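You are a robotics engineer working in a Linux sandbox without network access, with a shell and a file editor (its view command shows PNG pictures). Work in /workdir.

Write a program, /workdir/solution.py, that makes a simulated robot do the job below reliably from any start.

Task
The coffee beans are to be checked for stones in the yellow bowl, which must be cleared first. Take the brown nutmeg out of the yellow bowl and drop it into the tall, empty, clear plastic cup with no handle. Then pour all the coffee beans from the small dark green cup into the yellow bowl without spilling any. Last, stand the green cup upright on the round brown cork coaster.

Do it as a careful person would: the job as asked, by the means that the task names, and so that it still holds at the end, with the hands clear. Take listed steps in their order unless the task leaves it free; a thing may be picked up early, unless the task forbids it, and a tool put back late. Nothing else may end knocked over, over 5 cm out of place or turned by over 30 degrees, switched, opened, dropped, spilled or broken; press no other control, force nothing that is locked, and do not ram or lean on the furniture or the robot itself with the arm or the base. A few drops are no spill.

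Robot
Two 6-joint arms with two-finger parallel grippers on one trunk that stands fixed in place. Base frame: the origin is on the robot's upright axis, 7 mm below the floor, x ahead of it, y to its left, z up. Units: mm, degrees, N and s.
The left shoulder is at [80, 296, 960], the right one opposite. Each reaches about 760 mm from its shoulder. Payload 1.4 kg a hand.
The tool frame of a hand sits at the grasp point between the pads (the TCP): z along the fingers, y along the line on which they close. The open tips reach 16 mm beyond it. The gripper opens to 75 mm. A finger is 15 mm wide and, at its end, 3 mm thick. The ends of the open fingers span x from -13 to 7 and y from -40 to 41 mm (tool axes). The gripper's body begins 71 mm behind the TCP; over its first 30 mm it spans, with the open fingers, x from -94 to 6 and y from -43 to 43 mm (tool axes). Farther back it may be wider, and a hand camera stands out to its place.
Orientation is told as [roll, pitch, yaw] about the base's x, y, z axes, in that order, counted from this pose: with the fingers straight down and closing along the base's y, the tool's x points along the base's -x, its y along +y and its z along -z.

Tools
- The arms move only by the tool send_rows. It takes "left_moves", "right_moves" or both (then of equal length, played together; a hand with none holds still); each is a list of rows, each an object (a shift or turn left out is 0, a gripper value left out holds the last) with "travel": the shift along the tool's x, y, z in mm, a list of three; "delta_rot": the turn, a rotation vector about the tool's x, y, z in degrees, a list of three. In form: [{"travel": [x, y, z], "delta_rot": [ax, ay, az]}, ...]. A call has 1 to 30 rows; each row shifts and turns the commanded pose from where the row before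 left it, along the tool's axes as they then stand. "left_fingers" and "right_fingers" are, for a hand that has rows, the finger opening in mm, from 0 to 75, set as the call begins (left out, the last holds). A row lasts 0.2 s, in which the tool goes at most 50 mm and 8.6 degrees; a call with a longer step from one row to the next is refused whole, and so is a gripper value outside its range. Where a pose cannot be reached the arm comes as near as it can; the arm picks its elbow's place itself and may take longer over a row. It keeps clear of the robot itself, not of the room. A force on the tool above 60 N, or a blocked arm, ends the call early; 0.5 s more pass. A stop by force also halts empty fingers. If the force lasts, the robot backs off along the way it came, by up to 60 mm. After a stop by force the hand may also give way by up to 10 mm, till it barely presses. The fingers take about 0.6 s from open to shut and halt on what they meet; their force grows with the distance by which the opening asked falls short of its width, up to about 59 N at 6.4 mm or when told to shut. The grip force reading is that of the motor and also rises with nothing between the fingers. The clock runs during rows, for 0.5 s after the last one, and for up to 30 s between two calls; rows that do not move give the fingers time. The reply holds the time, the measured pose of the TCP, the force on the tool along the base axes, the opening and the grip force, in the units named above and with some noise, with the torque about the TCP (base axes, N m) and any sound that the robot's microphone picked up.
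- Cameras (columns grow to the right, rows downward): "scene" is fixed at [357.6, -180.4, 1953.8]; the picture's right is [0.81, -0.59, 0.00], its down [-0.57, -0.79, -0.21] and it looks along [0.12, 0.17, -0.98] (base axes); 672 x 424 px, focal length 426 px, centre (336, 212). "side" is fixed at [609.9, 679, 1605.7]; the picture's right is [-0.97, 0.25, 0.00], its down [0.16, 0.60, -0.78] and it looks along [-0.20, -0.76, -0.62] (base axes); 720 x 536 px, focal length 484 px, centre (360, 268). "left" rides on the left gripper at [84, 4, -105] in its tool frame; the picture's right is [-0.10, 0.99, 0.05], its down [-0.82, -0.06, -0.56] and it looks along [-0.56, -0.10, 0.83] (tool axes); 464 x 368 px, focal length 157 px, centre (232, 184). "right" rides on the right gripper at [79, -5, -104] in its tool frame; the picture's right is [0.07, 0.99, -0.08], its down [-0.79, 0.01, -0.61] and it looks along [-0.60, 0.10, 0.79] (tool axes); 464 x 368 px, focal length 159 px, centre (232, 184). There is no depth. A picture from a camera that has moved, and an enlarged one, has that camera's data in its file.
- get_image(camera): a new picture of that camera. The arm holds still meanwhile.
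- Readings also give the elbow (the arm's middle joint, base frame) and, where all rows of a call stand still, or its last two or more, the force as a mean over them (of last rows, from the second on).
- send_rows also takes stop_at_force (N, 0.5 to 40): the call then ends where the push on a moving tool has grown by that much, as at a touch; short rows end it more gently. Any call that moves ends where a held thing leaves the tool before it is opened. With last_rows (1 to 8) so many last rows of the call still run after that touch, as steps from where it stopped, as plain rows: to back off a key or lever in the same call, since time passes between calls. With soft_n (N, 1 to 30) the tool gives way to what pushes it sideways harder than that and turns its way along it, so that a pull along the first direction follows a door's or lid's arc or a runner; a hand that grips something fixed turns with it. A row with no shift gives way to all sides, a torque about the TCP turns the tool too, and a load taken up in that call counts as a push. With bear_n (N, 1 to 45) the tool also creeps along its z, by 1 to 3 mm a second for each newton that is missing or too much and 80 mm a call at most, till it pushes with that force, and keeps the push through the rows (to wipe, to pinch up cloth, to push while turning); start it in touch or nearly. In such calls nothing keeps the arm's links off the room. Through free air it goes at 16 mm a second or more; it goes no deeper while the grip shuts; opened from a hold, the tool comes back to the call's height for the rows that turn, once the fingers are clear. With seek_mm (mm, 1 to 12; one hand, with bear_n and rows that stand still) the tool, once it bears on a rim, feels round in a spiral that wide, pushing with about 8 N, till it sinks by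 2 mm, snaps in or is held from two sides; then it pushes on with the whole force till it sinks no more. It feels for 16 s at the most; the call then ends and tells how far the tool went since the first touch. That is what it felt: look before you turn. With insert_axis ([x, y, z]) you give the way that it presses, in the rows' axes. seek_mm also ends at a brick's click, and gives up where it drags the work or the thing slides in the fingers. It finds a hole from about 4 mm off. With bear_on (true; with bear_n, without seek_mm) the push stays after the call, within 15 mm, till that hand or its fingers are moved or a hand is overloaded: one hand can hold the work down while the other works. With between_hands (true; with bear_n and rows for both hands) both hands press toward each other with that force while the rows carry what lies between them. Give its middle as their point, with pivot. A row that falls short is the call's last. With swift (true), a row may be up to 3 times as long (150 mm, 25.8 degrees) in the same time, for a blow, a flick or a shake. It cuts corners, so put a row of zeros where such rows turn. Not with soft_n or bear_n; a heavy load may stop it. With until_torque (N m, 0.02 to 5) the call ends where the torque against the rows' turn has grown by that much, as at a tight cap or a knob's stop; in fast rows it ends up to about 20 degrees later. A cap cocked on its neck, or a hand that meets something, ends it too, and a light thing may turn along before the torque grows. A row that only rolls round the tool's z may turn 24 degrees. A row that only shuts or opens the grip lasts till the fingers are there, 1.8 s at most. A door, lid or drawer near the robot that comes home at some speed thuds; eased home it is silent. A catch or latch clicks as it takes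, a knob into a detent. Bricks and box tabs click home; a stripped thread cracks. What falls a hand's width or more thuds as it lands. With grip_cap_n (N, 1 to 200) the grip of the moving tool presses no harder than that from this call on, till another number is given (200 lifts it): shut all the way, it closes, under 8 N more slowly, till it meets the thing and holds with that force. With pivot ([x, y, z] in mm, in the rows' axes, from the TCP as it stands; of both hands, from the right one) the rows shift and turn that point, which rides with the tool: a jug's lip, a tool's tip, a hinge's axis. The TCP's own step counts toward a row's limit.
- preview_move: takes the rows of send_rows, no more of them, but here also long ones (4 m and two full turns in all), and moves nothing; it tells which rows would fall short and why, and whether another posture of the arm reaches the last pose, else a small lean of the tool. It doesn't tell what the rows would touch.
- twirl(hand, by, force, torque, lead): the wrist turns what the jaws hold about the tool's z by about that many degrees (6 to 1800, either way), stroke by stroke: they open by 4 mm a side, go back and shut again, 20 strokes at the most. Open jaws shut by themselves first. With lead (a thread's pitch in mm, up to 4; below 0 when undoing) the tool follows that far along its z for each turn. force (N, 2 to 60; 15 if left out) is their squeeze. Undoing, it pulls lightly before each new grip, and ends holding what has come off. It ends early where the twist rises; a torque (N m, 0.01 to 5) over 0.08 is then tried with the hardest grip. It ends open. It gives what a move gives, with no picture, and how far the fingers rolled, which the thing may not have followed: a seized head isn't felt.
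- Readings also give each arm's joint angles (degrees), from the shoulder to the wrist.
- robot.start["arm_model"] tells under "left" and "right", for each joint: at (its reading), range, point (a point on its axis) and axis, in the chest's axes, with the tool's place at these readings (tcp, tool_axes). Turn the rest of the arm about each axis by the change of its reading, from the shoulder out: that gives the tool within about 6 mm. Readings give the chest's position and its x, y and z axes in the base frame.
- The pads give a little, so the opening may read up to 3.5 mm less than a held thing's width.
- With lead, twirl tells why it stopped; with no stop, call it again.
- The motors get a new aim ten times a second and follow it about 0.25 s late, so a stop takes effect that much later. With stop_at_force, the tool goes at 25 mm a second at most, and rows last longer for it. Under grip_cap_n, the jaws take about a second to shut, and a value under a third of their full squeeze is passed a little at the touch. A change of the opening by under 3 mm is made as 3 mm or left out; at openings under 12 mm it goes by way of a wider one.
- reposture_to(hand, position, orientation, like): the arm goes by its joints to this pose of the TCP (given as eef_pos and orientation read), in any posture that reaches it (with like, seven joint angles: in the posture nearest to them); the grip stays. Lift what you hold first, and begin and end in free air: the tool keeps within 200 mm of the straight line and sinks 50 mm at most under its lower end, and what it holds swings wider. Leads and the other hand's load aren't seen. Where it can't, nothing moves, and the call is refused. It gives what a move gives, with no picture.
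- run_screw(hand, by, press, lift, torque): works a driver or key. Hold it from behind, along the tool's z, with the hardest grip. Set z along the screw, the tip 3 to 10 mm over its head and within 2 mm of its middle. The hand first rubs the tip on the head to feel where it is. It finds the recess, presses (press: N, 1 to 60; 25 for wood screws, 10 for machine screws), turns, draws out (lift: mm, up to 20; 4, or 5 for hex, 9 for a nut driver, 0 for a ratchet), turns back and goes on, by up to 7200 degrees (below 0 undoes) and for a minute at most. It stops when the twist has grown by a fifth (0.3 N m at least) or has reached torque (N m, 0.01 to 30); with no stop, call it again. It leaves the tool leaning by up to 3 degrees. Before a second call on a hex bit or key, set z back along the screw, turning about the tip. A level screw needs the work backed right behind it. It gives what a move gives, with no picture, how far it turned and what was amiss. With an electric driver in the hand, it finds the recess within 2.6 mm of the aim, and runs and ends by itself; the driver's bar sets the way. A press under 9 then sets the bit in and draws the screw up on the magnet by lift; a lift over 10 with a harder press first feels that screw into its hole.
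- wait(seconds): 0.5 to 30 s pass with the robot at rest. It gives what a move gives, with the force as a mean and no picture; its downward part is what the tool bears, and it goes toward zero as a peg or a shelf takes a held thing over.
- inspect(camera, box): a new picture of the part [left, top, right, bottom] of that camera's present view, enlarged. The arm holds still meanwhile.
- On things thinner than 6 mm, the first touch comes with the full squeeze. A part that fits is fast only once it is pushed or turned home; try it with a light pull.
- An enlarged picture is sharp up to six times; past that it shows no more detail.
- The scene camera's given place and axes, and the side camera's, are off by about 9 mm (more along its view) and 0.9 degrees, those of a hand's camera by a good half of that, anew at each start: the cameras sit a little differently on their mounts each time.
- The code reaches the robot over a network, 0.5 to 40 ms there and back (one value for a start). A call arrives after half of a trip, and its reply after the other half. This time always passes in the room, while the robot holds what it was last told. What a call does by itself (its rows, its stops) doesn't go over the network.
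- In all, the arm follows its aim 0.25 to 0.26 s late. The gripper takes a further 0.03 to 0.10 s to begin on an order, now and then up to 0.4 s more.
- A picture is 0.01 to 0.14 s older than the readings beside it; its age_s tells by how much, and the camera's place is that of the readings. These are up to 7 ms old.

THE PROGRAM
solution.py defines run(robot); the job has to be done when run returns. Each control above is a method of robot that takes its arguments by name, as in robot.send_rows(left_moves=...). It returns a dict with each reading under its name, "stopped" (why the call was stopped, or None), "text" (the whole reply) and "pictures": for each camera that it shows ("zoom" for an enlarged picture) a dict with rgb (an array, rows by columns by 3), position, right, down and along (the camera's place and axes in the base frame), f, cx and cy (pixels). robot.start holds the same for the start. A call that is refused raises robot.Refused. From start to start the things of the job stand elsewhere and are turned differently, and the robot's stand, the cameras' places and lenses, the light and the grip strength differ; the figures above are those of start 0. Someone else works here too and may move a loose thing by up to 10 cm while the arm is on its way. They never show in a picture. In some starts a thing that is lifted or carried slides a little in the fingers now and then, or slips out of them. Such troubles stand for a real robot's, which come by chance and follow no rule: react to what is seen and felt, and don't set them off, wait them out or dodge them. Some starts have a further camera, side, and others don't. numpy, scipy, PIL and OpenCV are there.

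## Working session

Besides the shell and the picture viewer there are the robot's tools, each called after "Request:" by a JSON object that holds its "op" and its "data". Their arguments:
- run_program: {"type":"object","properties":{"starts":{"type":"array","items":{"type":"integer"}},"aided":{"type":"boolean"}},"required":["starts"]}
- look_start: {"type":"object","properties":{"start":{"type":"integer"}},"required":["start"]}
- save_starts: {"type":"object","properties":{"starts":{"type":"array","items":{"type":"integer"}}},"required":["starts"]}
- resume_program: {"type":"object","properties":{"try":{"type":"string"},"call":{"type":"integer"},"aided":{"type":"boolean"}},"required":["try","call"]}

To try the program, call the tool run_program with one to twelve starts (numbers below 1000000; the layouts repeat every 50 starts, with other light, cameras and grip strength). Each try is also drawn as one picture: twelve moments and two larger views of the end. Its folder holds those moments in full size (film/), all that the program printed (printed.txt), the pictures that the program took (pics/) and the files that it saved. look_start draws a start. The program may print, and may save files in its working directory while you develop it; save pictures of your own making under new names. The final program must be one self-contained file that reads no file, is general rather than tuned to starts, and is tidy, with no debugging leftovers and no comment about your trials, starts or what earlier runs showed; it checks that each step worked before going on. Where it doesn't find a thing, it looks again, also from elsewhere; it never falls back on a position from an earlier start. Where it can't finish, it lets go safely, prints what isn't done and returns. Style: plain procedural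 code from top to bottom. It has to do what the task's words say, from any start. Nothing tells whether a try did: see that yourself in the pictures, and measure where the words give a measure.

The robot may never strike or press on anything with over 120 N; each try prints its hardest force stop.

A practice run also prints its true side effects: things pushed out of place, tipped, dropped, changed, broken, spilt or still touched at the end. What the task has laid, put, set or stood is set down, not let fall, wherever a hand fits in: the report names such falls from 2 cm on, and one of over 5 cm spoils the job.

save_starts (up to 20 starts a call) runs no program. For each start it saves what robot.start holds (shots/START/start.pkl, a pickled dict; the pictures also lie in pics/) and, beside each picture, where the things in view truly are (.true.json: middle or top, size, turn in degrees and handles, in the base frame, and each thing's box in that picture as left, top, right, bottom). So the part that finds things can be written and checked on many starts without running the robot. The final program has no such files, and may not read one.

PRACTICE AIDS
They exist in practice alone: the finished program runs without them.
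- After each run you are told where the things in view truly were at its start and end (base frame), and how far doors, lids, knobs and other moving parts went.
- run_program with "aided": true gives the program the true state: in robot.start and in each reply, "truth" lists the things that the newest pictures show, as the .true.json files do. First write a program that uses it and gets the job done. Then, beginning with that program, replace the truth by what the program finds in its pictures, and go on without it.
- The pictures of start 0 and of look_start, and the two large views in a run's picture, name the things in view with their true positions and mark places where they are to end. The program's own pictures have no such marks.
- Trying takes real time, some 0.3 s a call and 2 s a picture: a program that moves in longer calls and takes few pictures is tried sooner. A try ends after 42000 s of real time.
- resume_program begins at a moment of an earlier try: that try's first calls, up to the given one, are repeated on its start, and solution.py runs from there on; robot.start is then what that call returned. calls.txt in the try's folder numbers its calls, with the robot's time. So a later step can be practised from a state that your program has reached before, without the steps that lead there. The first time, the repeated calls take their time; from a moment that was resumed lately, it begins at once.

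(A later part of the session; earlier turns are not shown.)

View /workdir/runs/031_start2008/film.png

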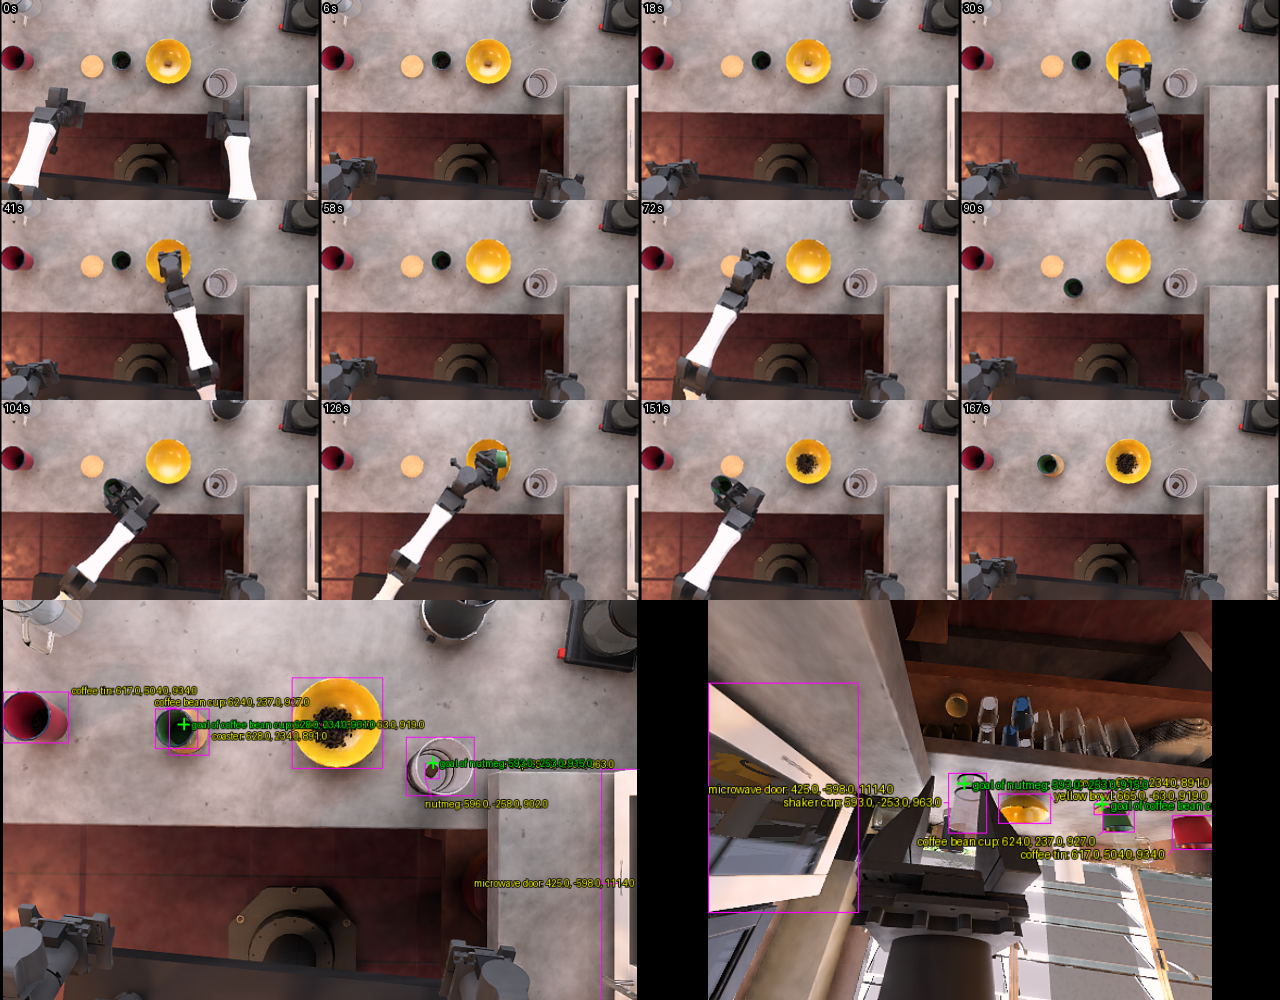

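Request:
{"op": "run_program", "data": {"starts": [3000,3002,3004,3005,3006,3007,3009,3010,3011,3013,3014,3036]}}

```text
start 3000: the program ran to its end; ended at 186 s after 149 calls; force stops 0; side effects: none; picture: runs/032_start3000/film.png
truly, at the start (base frame, mm): nutmeg middle [557.0, -72.0, 901.0], turned -86.0 degrees; shaker cup middle [544.0, -274.0, 962.0], turned -107.0 degrees; coffee bean cup middle [514.0, 162.0, 920.0], turned -68.0 degrees; yellow bowl middle [557.0, -72.0, 918.0], turned -86.0 degrees; coaster middle [652.0, 246.0, 890.0], turned 74.0 degrees; tall glass middle [437.0, 216.0, 655.0], turned -17.0 degrees; tall glass middle [427.0, 128.0, 655.0], turned 3.0 degrees; glass middle [465.0, -254.0, 635.0], turned 94.0 degrees; glass middle [413.0, -164.0, 635.0], turned 107.0 degrees; ramekin middle [445.0, -357.0, 610.0], turned -78.0 degrees; plate middle [474.0, 422.0, 675.0], turned -45.0 degrees; plate middle [474.0, 422.0, 670.0], turned 44.0 degrees; plate middle [474.0, 422.0, 663.0], turned -120.0 degrees; coffee tin middle [519.0, 497.0, 933.0], turned -69.0 degrees; plate middle [474.0, 422.0, 657.0], turned -22.0 degrees; plate middle [474.0, 422.0, 651.0], turned 131.0 degrees
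truly, at the end (base frame, mm): nutmeg middle [530.0, -277.0, 902.0], turned -144.0 degrees; shaker cup middle [544.0, -274.0, 962.0], turned -107.0 degrees; coffee bean cup middle [654.0, 245.0, 926.0], turned -29.0 degrees; yellow bowl middle [557.0, -72.0, 918.0], turned -86.0 degrees; coaster middle [651.0, 246.0, 890.0], turned 74.0 degrees; microwave door middle [308.0, -617.0, 1113.0], turned to 0.0 degrees (shut 0.0, open 100.0); coffee tin middle [519.0, 497.0, 933.0], turned -69.0 degrees; microwave stop button middle [80.0, -616.0, 1022.0], slid to -0.0 (shut 0.0, open 2.0); microwave start button middle [36.0, -619.0, 1022.0], slid to -0.0 (shut 0.0, open 2.0)
truly, parts that move: microwave door turns from 0 (shut) to 100 (open) degrees: 0 at the start, 0 to 0 on the way, 0 at the end; microwave stop button slides from 0 (shut) to 2 (open) mm: -0 at the start, -0 to -0 on the way, -0 at the end; microwave start button slides from 0 (shut) to 2 (open) mm: -0 at the start, -0 to -0 on the way, -0 at the end; milk frother switch slides from 0 (shut) to 16 (open) mm: 0 at the start, 0 to 0 on the way, 0 at the end; coffee maker switch slides from 0 (shut) to 16 (open) mm: 0 at the start, 0 to 0 on the way, 0 at the end

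start 3002: the program ran to its end; ended at 363 s after 356 calls; force stops 0; side effects: none; picture: runs/032_start3002/film.png
truly, at the start (base frame, mm): nutmeg middle [546.0, 68.0, 894.0], turned -84.0 degrees; shaker cup middle [498.0, -174.0, 956.0], turned -94.0 degrees; coffee bean cup middle [482.0, 237.0, 913.0], turned -34.0 degrees; yellow bowl middle [546.0, 68.0, 911.0], turned -84.0 degrees; coaster middle [493.0, 425.0, 883.0], turned -65.0 degrees; tall glass middle [396.0, 243.0, 648.0], turned -54.0 degrees; tall glass middle [447.0, 121.0, 648.0], turned 37.0 degrees; plate middle [461.0, 414.0, 668.0], turned -43.0 degrees; glass middle [471.0, -242.0, 628.0], turned 117.0 degrees; plate middle [460.0, 414.0, 663.0], turned 46.0 degrees; plate middle [460.0, 413.0, 657.0], turned -118.0 degrees; ramekin middle [460.0, -365.0, 603.0], turned -76.0 degrees; plate middle [460.0, 414.0, 650.0], turned -19.0 degrees; plate middle [460.0, 413.0, 645.0], turned 133.0 degrees; tall glass middle [524.0, 230.0, 648.0], turned -170.0 degrees; plate middle [461.0, 414.0, 639.0], turned -95.0 degrees
truly, at the end (base frame, mm): nutmeg middle [512.0, -169.0, 894.0], turned 174.0 degrees; shaker cup middle [498.0, -174.0, 956.0], turned -94.0 degrees; coffee bean cup middle [492.0, 432.0, 919.0], turned -7.0 degrees; yellow bowl middle [546.0, 69.0, 911.0], turned -84.0 degrees; coaster middle [493.0, 428.0, 883.0], turned -66.0 degrees; microwave door middle [333.0, -631.0, 1106.0], turned to 0.0 degrees (shut 0.0, open 100.0); microwave time dial middle [82.0, -631.0, 1111.0], turned to -0.0 degrees (shut 0.0, open 330.0); coffee tin middle [488.0, 635.0, 926.0], turned -67.0 degrees
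truly, parts that move: microwave door turns from 0 (shut) to 100 (open) degrees: 0 at the start, 0 to 0 on the way, 0 at the end; microwave stop button slides from 0 (shut) to 2 (open) mm: -0 at the start, -0 to -0 on the way, -0 at the end; microwave time dial turns from 0 (shut) to 330 (open) degrees: -0 at the start, -0 to -0 on the way, -0 at the end; microwave start button slides from 0 (shut) to 2 (open) mm: -0 at the start, -0 to -0 on the way, -0 at the end; milk frother switch slides from 0 (shut) to 16 (open) mm: 0 at the start, 0 to 0 on the way, 0 at the end
Not done: standing the green cup on the coaster

start 3004: the program ran to its end; ended at 197 s after 158 calls; force stops 0; side effects: none; picture: runs/032_start3004/film.png
truly, at the start (base frame, mm): nutmeg middle [531.0, -273.0, 898.0], turned -95.0 degrees; shaker cup middle [443.0, -544.0, 960.0], turned 28.0 degrees; coffee bean cup middle [622.0, -125.0, 918.0], turned -61.0 degrees; yellow bowl middle [531.0, -273.0, 916.0], turned -95.0 degrees; coaster middle [642.0, -15.0, 888.0], turned -138.0 degrees; coffee tin middle [583.0, 295.0, 930.0], turned -78.0 degrees; plate middle [520.0, 153.0, 672.0], turned -54.0 degrees; plate middle [519.0, 153.0, 667.0], turned 35.0 degrees; plate middle [519.0, 153.0, 661.0], turned -129.0 degrees; ramekin middle [370.0, -612.0, 608.0], turned -87.0 degrees; plate middle [520.0, 153.0, 655.0], turned -31.0 degrees; glass middle [404.0, -492.0, 633.0], turned 105.0 degrees; plate middle [519.0, 153.0, 649.0], turned 122.0 degrees; plate middle [520.0, 153.0, 644.0], turned -106.0 degrees; plate middle [520.0, 153.0, 638.0], turned 4.0 degrees; plate middle [519.0, 153.0, 632.0], turned -151.0 degrees
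truly, at the end (base frame, mm): nutmeg middle [453.0, -529.0, 900.0], turned -125.0 degrees; shaker cup middle [444.0, -544.0, 960.0], turned 28.0 degrees; coffee bean cup middle [647.0, -12.0, 924.0], turned -44.0 degrees; yellow bowl middle [531.0, -273.0, 916.0], turned -95.0 degrees; coaster middle [645.0, -13.0, 888.0], turned -138.0 degrees; coffee tin middle [583.0, 295.0, 930.0], turned -78.0 degrees
truly, parts that move: microwave stop button slides from 0 (shut) to 2 (open) mm: -0 at the start, -0 to -0 on the way, -0 at the end; microwave door turns from 0 (shut) to 100 (open) degrees: 0 at the start, 0 to 0 on the way, 0 at the end; microwave start button slides from 0 (shut) to 2 (open) mm: -0 at the start, -0 to -0 on the way, -0 at the end; microwave time dial turns from 0 (shut) to 330 (open) degrees: -0 at the start, -0 to -0 on the way, -0 at the end; milk frother switch slides from 0 (shut) to 16 (open) mm: 0 at the start, 0 to 0 on the way, 0 at the end; milk frother whisk turns from 0 (shut) to 360 (open) degrees: 0 at the start, 0 to 0 on the way, 0 at the end; coffee maker switch slides from 0 (shut) to 16 (open) mm: 0 at the start, 0 to 0 on the way, 0 at the end

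start 3005: the program ran to its end; ended at 132 s after 110 calls; force stops 0; side effects: none; picture: runs/032_start3005/film.png
truly, at the start (base frame, mm): nutmeg middle [547.0, -90.0, 896.0], turned -86.0 degrees; shaker cup middle [491.0, -249.0, 958.0], turned 102.0 degrees; coffee bean cup middle [503.0, 139.0, 916.0], turned 179.0 degrees; yellow bowl middle [547.0, -90.0, 914.0], turned -86.0 degrees; coaster middle [589.0, 362.0, 886.0], turned 112.0 degrees; microwave door middle [297.0, -606.0, 1109.0], turned to 0.0 degrees (shut 0.0, open 100.0); microwave stop button middle [68.0, -604.0, 1017.0], slid to -0.0 (shut 0.0, open 2.0); microwave time dial middle [46.0, -597.0, 1113.0], turned to -0.0 degrees (shut 0.0, open 330.0); microwave start button middle [24.0, -607.0, 1017.0], slid to -0.0 (shut 0.0, open 2.0); coffee tin middle [509.0, 479.0, 928.0], turned -69.0 degrees; microwave turntable middle [301.0, -801.0, 1021.0], turned to 0.0 degrees (shut 0.0, open 90.0); toaster oven timer dial middle [62.0, -658.0, 1324.0], turned to -0.0 degrees (shut 0.0, open 270.0); toaster oven door middle [288.0, -657.0, 1372.0], turned to -0.0 degrees (shut 0.0, open 88.0); plate middle [462.0, 434.0, 670.0], turned -45.0 degrees; tall glass middle [426.0, 228.0, 651.0], turned -17.0 degrees; plate middle [462.0, 434.0, 665.0], turned 44.0 degrees
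truly, at the end (base frame, mm): nutmeg middle [554.0, -339.0, 896.0], turned -132.0 degrees; shaker cup middle [540.0, -329.0, 958.0], turned 98.0 degrees; coffee bean cup middle [588.0, 364.0, 922.0], turned -148.0 degrees; yellow bowl middle [547.0, -93.0, 914.0], turned -87.0 degrees; coaster middle [589.0, 362.0, 886.0], turned 112.0 degrees; microwave door middle [297.0, -606.0, 1109.0], turned to 0.0 degrees (shut 0.0, open 100.0); coffee tin middle [509.0, 479.0, 928.0], turned -69.0 degrees; microwave time dial middle [46.0, -597.0, 1113.0], turned to -0.0 degrees (shut 0.0, open 330.0); microwave stop button middle [68.0, -604.0, 1017.0], slid to -0.0 (shut 0.0, open 2.0); microwave start button middle [24.0, -607.0, 1017.0], slid to -0.0 (shut 0.0, open 2.0); toaster oven door middle [288.0, -657.0, 1372.0], turned to -0.0 degrees (shut 0.0, open 88.0)
truly, parts that move: microwave door turns from 0 (shut) to 100 (open) degrees: 0 at the start, 0 to 0 on the way, 0 at the end; microwave stop button slides from 0 (shut) to 2 (open) mm: -0 at the start, -0 to -0 on the way, -0 at the end; microwave time dial turns from 0 (shut) to 330 (open) degrees: -0 at the start, -0 to -0 on the way, -0 at the end; microwave start button slides from 0 (shut) to 2 (open) mm: -0 at the start, -0 to -0 on the way, -0 at the end; microwave turntable turns from 0 (shut) to 90 (open) degrees: 0 at the start, 0 to 0 on the way, 0 at the end; toaster oven timer dial turns from 0 (shut) to 270 (open) degrees: -0 at the start, -0 to -0 on the way, -0 at the end; toaster oven door turns from 0 (shut) to 88 (open) degrees: -0 at the start, -0 to -0 on the way, -0 at the end; milk frother switch slides from 0 (shut) to 16 (open) mm: 0 at the start, 0 to 0 on the way, 0 at the end

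start 3006: the program ran to its end; ended at 121 s after 100 calls; force stops 0; side effects: none; picture: runs/032_start3006/film.png
truly, at the start (base frame, mm): nutmeg middle [593.0, -88.0, 887.0], turned -94.0 degrees; shaker cup middle [446.0, -279.0, 949.0], turned 2.0 degrees; coffee bean cup middle [503.0, 115.0, 906.0], turned 74.0 degrees; yellow bowl middle [593.0, -88.0, 904.0], turned -94.0 degrees; coaster middle [569.0, 329.0, 877.0], turned -48.0 degrees; plate middle [570.0, 285.0, 661.0], turned -53.0 degrees; plate middle [570.0, 285.0, 656.0], turned 36.0 degrees; plate middle [570.0, 285.0, 650.0], turned -128.0 degrees; coffee tin middle [634.0, 480.0, 919.0], turned -77.0 degrees; plate middle [570.0, 286.0, 644.0], turned -29.0 degrees; plate middle [569.0, 285.0, 638.0], turned 123.0 degrees; glass middle [428.0, -380.0, 621.0], turned 76.0 degrees; plate middle [570.0, 286.0, 632.0], turned -105.0 degrees; plate middle [570.0, 285.0, 627.0], turned 5.0 degrees; plate middle [569.0, 286.0, 621.0], turned -150.0 degrees; plate middle [570.0, 285.0, 615.0], turned -28.0 degrees
truly, at the end (base frame, mm): nutmeg middle [445.0, -271.0, 887.0], turned -104.0 degrees; shaker cup middle [446.0, -279.0, 949.0], turned 2.0 degrees; coffee bean cup middle [569.0, 336.0, 913.0], turned 112.0 degrees; yellow bowl middle [596.0, -91.0, 904.0], turned -95.0 degrees; coaster middle [568.0, 329.0, 877.0], turned -47.0 degrees; coffee tin middle [634.0, 480.0, 919.0], turned -77.0 degrees
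truly, parts that move: milk frother switch slides from 0 (shut) to 16 (open) mm: 0 at the start, 0 to 0 on the way, 0 at the end

start 3007: the program ran to its end; ended at 133 s after 102 calls; force stops 0; side effects: none; picture: runs/032_start3007/film.png
truly, at the start (base frame, mm): nutmeg middle [530.0, -146.0, 893.0], turned -87.0 degrees; shaker cup middle [470.0, -328.0, 955.0], turned 69.0 degrees; coffee bean cup middle [503.0, 30.0, 912.0], turned 162.0 degrees; yellow bowl middle [530.0, -146.0, 910.0], turned -87.0 degrees; coaster middle [558.0, 187.0, 883.0], turned -167.0 degrees; coffee tin middle [495.0, 422.0, 925.0], turned -69.0 degrees; glass middle [416.0, -276.0, 627.0], turned 151.0 degrees; glass middle [432.0, -172.0, 627.0], turned 109.0 degrees; glass middle [378.0, -81.0, 627.0], turned 113.0 degrees; tall glass middle [534.0, -268.0, 647.0], turned -159.0 degrees; tall glass middle [535.0, -167.0, 647.0], turned 34.0 degrees; ramekin middle [440.0, -435.0, 603.0], turned -60.0 degrees; tall glass middle [537.0, -76.0, 647.0], turned -44.0 degrees; glass middle [415.0, 12.0, 627.0], turned -49.0 degrees; milk frother switch middle [712.0, -292.0, 899.0], slid to 0.0 (shut 0.0, open 16.0); plate middle [448.0, 391.0, 667.0], turned -46.0 degrees
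truly, at the end (base frame, mm): nutmeg middle [460.0, -329.0, 893.0], turned 49.0 degrees; shaker cup middle [470.0, -328.0, 955.0], turned 69.0 degrees; coffee bean cup middle [556.0, 185.0, 919.0], turned -53.0 degrees; yellow bowl middle [530.0, -146.0, 910.0], turned -87.0 degrees; coaster middle [561.0, 187.0, 883.0], turned -167.0 degrees; coffee tin middle [495.0, 422.0, 925.0], turned -69.0 degrees; microwave door middle [276.0, -647.0, 1106.0], turned to 0.0 degrees (shut 0.0, open 100.0)
truly, parts that move: milk frother switch slides from 0 (shut) to 16 (open) mm: 0 at the start, 0 to 0 on the way, 0 at the end; microwave door turns from 0 (shut) to 100 (open) degrees: 0 at the start, 0 to 0 on the way, 0 at the end; milk frother whisk turns from 0 (shut) to 360 (open) degrees: 0 at the start, 0 to 0 on the way, 0 at the end; coffee maker switch slides from 0 (shut) to 16 (open) mm: 0 at the start, 0 to 0 on the way, 0 at the end

start 3009: the program ran to its end; ended at 122 s after 98 calls; force stops 0; side effects: none; picture: runs/032_start3009/film.png
truly, at the start (base frame, mm): nutmeg middle [582.0, -36.0, 902.0], turned -96.0 degrees; shaker cup middle [558.0, -262.0, 964.0], turned 88.0 degrees; coffee bean cup middle [548.0, 113.0, 922.0], turned -54.0 degrees; yellow bowl middle [582.0, -36.0, 920.0], turned -96.0 degrees; coaster middle [502.0, 288.0, 892.0], turned -31.0 degrees; glass middle [445.0, -304.0, 637.0], turned 104.0 degrees; tall glass middle [461.0, 183.0, 657.0], turned -69.0 degrees; glass middle [462.0, -214.0, 637.0], turned 99.0 degrees; ramekin middle [408.0, -422.0, 612.0], turned -88.0 degrees; plate middle [574.0, 339.0, 676.0], turned -56.0 degrees; plate middle [573.0, 339.0, 671.0], turned 34.0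 degrees; plate middle [573.0, 339.0, 665.0], turned -130.0 degrees; glass middle [471.0, -124.0, 637.0], turned 61.0 degrees; tall glass middle [568.0, -326.0, 657.0], turned -153.0 degrees; plate middle [574.0, 339.0, 659.0], turned -32.0 degrees; plate middle [573.0, 339.0, 653.0], turned 121.0 degrees
truly, at the end (base frame, mm): nutmeg middle [564.0, -263.0, 902.0], turned -109.0 degrees; shaker cup middle [558.0, -262.0, 964.0], turned 88.0 degrees; coffee bean cup middle [503.0, 291.0, 928.0], turned -31.0 degrees; yellow bowl middle [582.0, -36.0, 920.0], turned -96.0 degrees; coaster middle [504.0, 286.0, 892.0], turned -31.0 degrees; microwave door middle [227.0, -655.0, 1115.0], turned to 0.0 degrees (shut 0.0, open 100.0)
truly, parts that move: milk frother switch slides from 0 (shut) to 16 (open) mm: 0 at the start, 0 to 0 on the way, 0 at the end; microwave door turns from 0 (shut) to 100 (open) degrees: 0 at the start, 0 to 0 on the way, 0 at the end; coffee maker switch slides from 0 (shut) to 16 (open) mm: 0 at the start, 0 to 0 on the way, 0 at the end

start 3010: the program ran to its end; ended at 126 s after 102 calls; force stops 0; side effects: none; picture: runs/032_start3010/film.png
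truly, at the start (base frame, mm): nutmeg middle [594.0, 50.0, 887.0], turned -87.0 degrees; shaker cup middle [461.0, -234.0, 948.0], turned 8.0 degrees; coffee bean cup middle [565.0, 296.0, 906.0], turned 11.0 degrees; yellow bowl middle [594.0, 50.0, 904.0], turned -87.0 degrees; coaster middle [506.0, 431.0, 877.0], turned 120.0 degrees; microwave stop button middle [122.0, -632.0, 1008.0], slid to -0.0 (shut 0.0, open 2.0); microwave door middle [351.0, -634.0, 1099.0], turned to 0.0 degrees (shut 0.0, open 100.0); microwave time dial middle [100.0, -624.0, 1104.0], turned to -0.0 degrees (shut 0.0, open 330.0); microwave start button middle [78.0, -634.0, 1008.0], slid to -0.0 (shut 0.0, open 2.0); microwave turntable middle [354.0, -830.0, 1012.0], turned to 0.0 degrees (shut 0.0, open 90.0); toaster oven door middle [341.0, -686.0, 1362.0], turned to -0.0 degrees (shut 0.0, open 88.0); food processor paddle middle [-64.0, -761.0, 1030.0], turned to 0.0 degrees (shut 0.0, open 360.0); processor bowl middle [-64.0, -761.0, 1066.0], turned -149.0 degrees
truly, at the end (base frame, mm): nutmeg middle [477.0, -245.0, 891.0], turned -51.0 degrees; shaker cup middle [461.0, -234.0, 948.0], turned 8.0 degrees; coffee bean cup middle [509.0, 439.0, 912.0], turned 37.0 degrees; yellow bowl middle [594.0, 50.0, 904.0], turned -87.0 degrees; coaster middle [509.0, 432.0, 877.0], turned 120.0 degrees; microwave door middle [351.0, -634.0, 1099.0], turned to 0.0 degrees (shut 0.0, open 100.0)
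truly, parts that move: microwave stop button slides from 0 (shut) to 2 (open) mm: -0 at the start, -0 to -0 on the way, -0 at the end; microwave door turns from 0 (shut) to 100 (open) degrees: 0 at the start, 0 to 0 on the way, 0 at the end; microwave time dial turns from 0 (shut) to 330 (open) degrees: -0 at the start, -0 to -0 on the way, -0 at the end; microwave start button slides from 0 (shut) to 2 (open) mm: -0 at the start, -0 to -0 on the way, -0 at the end; microwave turntable turns from 0 (shut) to 90 (open) degrees: 0 at the start, 0 to 0 on the way, 0 at the end; toaster oven door turns from 0 (shut) to 88 (open) degrees: -0 at the start, -0 to -0 on the way, -0 at the end; food processor paddle turns from 0 (shut) to 360 (open) degrees: 0 at the start, 0 to 0 on the way, 0 at the end; milk frother switch slides from 0 (shut) to 16 (open) mm: 0 at the start, 0 to 0 on the way, 0 at the end

start 3011: the program ran to its end; ended at 161 s after 137 calls; force stops 0; side effects: none; picture: runs/032_start3011/film.png
truly, at the start (base frame, mm): nutmeg middle [649.0, -94.0, 893.0], turned -87.0 degrees; shaker cup middle [513.0, -283.0, 955.0], turned 108.0 degrees; coffee bean cup middle [663.0, 77.0, 913.0], turned -62.0 degrees; yellow bowl middle [649.0, -94.0, 911.0], turned -87.0 degrees; coaster middle [518.0, 264.0, 883.0], turned -142.0 degrees; plate middle [540.0, 370.0, 668.0], turned -46.0 degrees; plate middle [540.0, 370.0, 662.0], turned 44.0 degrees; plate middle [540.0, 370.0, 656.0], turned -120.0 degrees; plate middle [540.0, 371.0, 650.0], turned -22.0 degrees; plate middle [540.0, 370.0, 644.0], turned 131.0 degrees; tall glass middle [502.0, 165.0, 648.0], turned -17.0 degrees; plate middle [540.0, 371.0, 639.0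], turned -97.0 degrees; plate middle [540.0, 371.0, 633.0], turned 12.0 degrees; plate middle [540.0, 371.0, 628.0], turned -142.0 degrees; glass middle [464.0, -124.0, 628.0], turned 61.0 degrees; coffee tin middle [616.0, 475.0, 926.0], turned -69.0 degrees
truly, at the end (base frame, mm): nutmeg middle [507.0, -266.0, 893.0], turned 24.0 degrees; shaker cup middle [513.0, -283.0, 955.0], turned 108.0 degrees; coffee bean cup middle [515.0, 268.0, 919.0], turned -42.0 degrees; yellow bowl middle [649.0, -94.0, 911.0], turned -87.0 degrees; coaster middle [517.0, 263.0, 883.0], turned -141.0 degrees; microwave door middle [365.0, -667.0, 1106.0], turned to 0.0 degrees (shut 0.0, open 100.0); coffee tin middle [616.0, 475.0, 926.0], turned -69.0 degrees
truly, parts that move: microwave door turns from 0 (shut) to 100 (open) degrees: 0 at the start, 0 to 0 on the way, 0 at the end; milk frother switch slides from 0 (shut) to 16 (open) mm: 0 at the start, 0 to 0 on the way, 0 at the end; milk frother whisk turns from 0 (shut) to 360 (open) degrees: 0 at the start, 0 to 0 on the way, 0 at the end; coffee maker switch slides from 0 (shut) to 16 (open) mm: 0 at the start, 0 to 0 on the way, 0 at the end

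start 3013: the program ran to its end; ended at 195 s after 171 calls; force stops 0; side effects: none; picture: runs/032_start3013/film.png
truly, at the start (base frame, mm): nutmeg middle [576.0, 3.0, 884.0], turned -92.0 degrees; shaker cup middle [514.0, -233.0, 947.0], turned -49.0 degrees; coffee bean cup middle [551.0, 158.0, 905.0], turned 87.0 degrees; yellow bowl middle [576.0, 3.0, 903.0], turned -92.0 degrees; coaster middle [595.0, 279.0, 875.0], turned 118.0 degrees; tall glass middle [451.0, 227.0, 639.0], turned -58.0 degrees; glass middle [460.0, -273.0, 620.0], turned 109.0 degrees; ramekin middle [433.0, -394.0, 595.0], turned -83.0 degrees; glass middle [431.0, -172.0, 620.0], turned 93.0 degrees; plate middle [538.0, 378.0, 659.0], turned -51.0 degrees; plate middle [538.0, 378.0, 654.0], turned 38.0 degrees; plate middle [538.0, 378.0, 648.0], turned -125.0 degrees; plate middle [538.0, 378.0, 642.0], turned -27.0 degrees; plate middle [537.0, 378.0, 636.0], turned 126.0 degrees; plate middle [538.0, 378.0, 630.0], turned -102.0 degrees; plate middle [538.0, 378.0, 625.0], turned 7.0 degrees
truly, at the end (base frame, mm): nutmeg middle [490.0, -236.0, 886.0], turned -86.0 degrees; shaker cup middle [514.0, -234.0, 947.0], turned -49.0 degrees; coffee bean cup middle [593.0, 279.0, 911.0], turned 110.0 degrees; yellow bowl middle [576.0, 3.0, 903.0], turned -92.0 degrees; coaster middle [595.0, 279.0, 875.0], turned 118.0 degrees; microwave door middle [271.0, -640.0, 1098.0], turned to 0.0 degrees (shut 0.0, open 100.0)
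truly, parts that move: microwave door turns from 0 (shut) to 100 (open) degrees: 0 at the start, 0 to 0 on the way, 0 at the end; milk frother switch slides from 0 (shut) to 16 (open) mm: 0 at the start, 0 to 0 on the way, 0 at the end; milk frother whisk turns from 0 (shut) to 360 (open) degrees: 0 at the start, 0 to 0 on the way, 0 at the end; coffee maker switch slides from 0 (shut) to 16 (open) mm: 0 at the start, 0 to 0 on the way, 0 at the end

start 3014: the program ran to its end; ended at 124 s after 96 calls; force stops 0; side effects: none; picture: runs/032_start3014/film.png
truly, at the start (base frame, mm): nutmeg middle [548.0, -49.0, 900.0], turned -97.0 degrees; shaker cup middle [456.0, -330.0, 962.0], turned -147.0 degrees; coffee bean cup middle [594.0, 220.0, 920.0], turned 174.0 degrees; yellow bowl middle [548.0, -49.0, 918.0], turned -97.0 degrees; coaster middle [472.0, 320.0, 890.0], turned 53.0 degrees; microwave door middle [184.0, -682.0, 1113.0], turned to 0.0 degrees (shut 0.0, open 100.0); microwave time dial middle [-60.0, -627.0, 1118.0], turned to -0.0 degrees (shut 0.0, open 330.0); coffee tin middle [617.0, 517.0, 932.0], turned -79.0 degrees; plate middle [542.0, 308.0, 675.0], turned -56.0 degrees; plate middle [541.0, 308.0, 669.0], turned 33.0 degrees; plate middle [541.0, 307.0, 663.0], turned -131.0 degrees; ramekin middle [368.0, -452.0, 610.0], turned -89.0 degrees; plate middle [542.0, 308.0, 657.0], turned -32.0 degrees
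truly, at the end (base frame, mm): nutmeg middle [455.0, -334.0, 901.0], turned -144.0 degrees; shaker cup middle [456.0, -330.0, 962.0], turned -147.0 degrees; coffee bean cup middle [472.0, 318.0, 926.0], turned -171.0 degrees; yellow bowl middle [548.0, -48.0, 918.0], turned -97.0 degrees; coaster middle [472.0, 320.0, 890.0], turned 53.0 degrees; microwave door middle [184.0, -682.0, 1113.0], turned to 0.0 degrees (shut 0.0, open 100.0); coffee tin middle [617.0, 517.0, 932.0], turned -79.0 degrees
truly, parts that move: microwave door turns from 0 (shut) to 100 (open) degrees: 0 at the start, 0 to 0 on the way, 0 at the end; microwave time dial turns from 0 (shut) to 330 (open) degrees: -0 at the start, -0 to -0 on the way, -0 at the end; milk frother switch slides from 0 (shut) to 16 (open) mm: 0 at the start, 0 to 0 on the way, 0 at the end; milk frother whisk turns from 0 (shut) to 360 (open) degrees: 0 at the start, 0 to 0 on the way, 0 at the end; coffee maker switch slides from 0 (shut) to 16 (open) mm: 0 at the start, 0 to 0 on the way, 0 at the end

start 3036: the program ran to its end; ended at 195 s after 149 calls; force stops 0; side effects: none; picture: runs/032_start3036/film.png
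truly, at the start (base frame, mm): nutmeg middle [568.0, -198.0, 895.0], turned -96.0 degrees; shaker cup middle [526.0, -451.0, 956.0], turned -16.0 degrees; coffee bean cup middle [717.0, -36.0, 914.0], turned 173.0 degrees; yellow bowl middle [568.0, -198.0, 912.0], turned -96.0 degrees; coaster middle [578.0, 148.0, 884.0], turned 58.0 degrees; glass middle [423.0, -337.0, 629.0], turned 83.0 degrees; glass middle [445.0, -242.0, 629.0], turned 108.0 degrees; coffee tin middle [631.0, 369.0, 927.0], turned -79.0 degrees; ramekin middle [408.0, -453.0, 604.0], turned -88.0 degrees; plate middle [575.0, 309.0, 669.0], turned -56.0 degrees; tall glass middle [538.0, -361.0, 649.0], turned -177.0 degrees; glass middle [472.0, -154.0, 629.0], turned 61.0 degrees; plate middle [574.0, 309.0, 663.0], turned 34.0 degrees; plate middle [574.0, 308.0, 657.0], turned -130.0 degrees; plate middle [574.0, 309.0, 651.0], turned -32.0 degrees; plate middle [574.0, 309.0, 645.0], turned 121.0 degrees
truly, at the end (base frame, mm): nutmeg middle [523.0, -439.0, 898.0], turned 89.0 degrees; shaker cup middle [526.0, -451.0, 956.0], turned -16.0 degrees; coffee bean cup middle [583.0, 148.0, 920.0], turned -147.0 degrees; yellow bowl middle [569.0, -194.0, 912.0], turned -96.0 degrees; coaster middle [578.0, 148.0, 884.0], turned 58.0 degrees; microwave door middle [227.0, -685.0, 1107.0], turned to 0.0 degrees (shut 0.0, open 100.0); coffee tin middle [631.0, 369.0, 927.0], turned -79.0 degrees; microwave time dial middle [-18.0, -632.0, 1112.0], turned to -0.0 degrees (shut 0.0, open 330.0); microwave stop button middle [3.0, -643.0, 1016.0], slid to -0.0 (shut 0.0, open 2.0)
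truly, parts that move: milk frother switch slides from 0 (shut) to 16 (open) mm: 0 at the start, 0 to 0 on the way, 0 at the end; microwave door turns from 0 (shut) to 100 (open) degrees: 0 at the start, 0 to 0 on the way, 0 at the end; microwave time dial turns from 0 (shut) to 330 (open) degrees: -0 at the start, -0 to -0 on the way, -0 at the end; microwave stop button slides from 0 (shut) to 2 (open) mm: -0 at the start, -0 to -0 on the way, -0 at the end; milk frother whisk turns from 0 (shut) to 360 (open) degrees: 0 at the start, 0 to 0 on the way, 0 at the end; coffee maker switch slides from 0 (shut) to 16 (open) mm: 0 at the start, 0 to 0 on the way, 0 at the end; coffee maker lid turns from 0 (shut) to 110 (open) degrees: 105 at the start, 105 to 105 on the way, 105 at the end
```

```bash
cd /workdir/dev && python3 an2.py 032 500
```

```text
3000 | takeLp; #69 w67.2>63.0; #71 slid[4,-4,0,0]; #79 w63.0>62.2; #81 w62.2>61.0; pour; #87 slid[10,-7,0,0]; takeLr; #116 w67.8>20.2; #116 e[-111,-82,-6]; #116 e ['stopped in row 7 (left hand): the held thing left the tool; the commanded pose is now the measured one']; #116 travel(left,[642.8=F; #116 approach(left,coaster,=N; #116 set_cup_down()=F; #134 slid[2,-6,-4,5]; takeLr; off7
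3002 | #25 shaker jump 14; takeLp; pour; #119 e[2,1,12]; #120 e[2,1,16]; #121 e[2,1,17]; off39; takeLr; off36; takeLr; off36; takeLr; #206 e[3,2,11]; off37; takeLr; off36; takeLr; off36; takeLr; off36; takeLr; #322 e[2,1,11]; off36; takeLr; #355 stand_cup()=F
3004 | takeRr; takeRp; #99 w67.6>66.4; pour; takeRr; off5
3005 | #29 shaker jump 93; #52 nutmeg_in_shaker()=F; #62 find(nutmeg)=N; takeLp; pour; #93 w67.3>65.8; #96 w65.8>63.7; #100 w63.7>62.9; off4
3006 | takeLp; pour; off8
3007 | takeLp; #66 w67.0>65.9; #78 w65.9>64.8; pour; #79 w64.8>62.5; #87 w62.5>61.8; #88 w61.8>61.0; #90 slid[13,-17,0,0]; off0
3009 | takeLp; #64 w66.0>64.9; pour; off6
3010 | #34 e[-1,-1,-11]; takeLp; pour; off10
3011 | takeLr; takeLp; pour; off8
3013 | #55 nutmeg_in_shaker()=F; #77 find(nutmeg)=N; #77 approach(right,nutmeg,=N; #77 take_nutmeg(right,21.78)=F; #80 nutmeg_in_shaker()=F; #90 find(nutmeg)=N; #107 w67.5>68.2; takeLp; #109 w68.2>67.6; #111 slid[-16,20,0,0]; pour; #111 pour()=F; takeLp; #142 w66.6>65.0; pour; #155 w65.0>63.4; #160 slid[6,-9,0,0]; off2
3014 | takeLp; #70 e[0,0,-14]; pour; off1
3036 | takeRr; takeRp; pour; #122 cup jump 69; takeLr; off7
```

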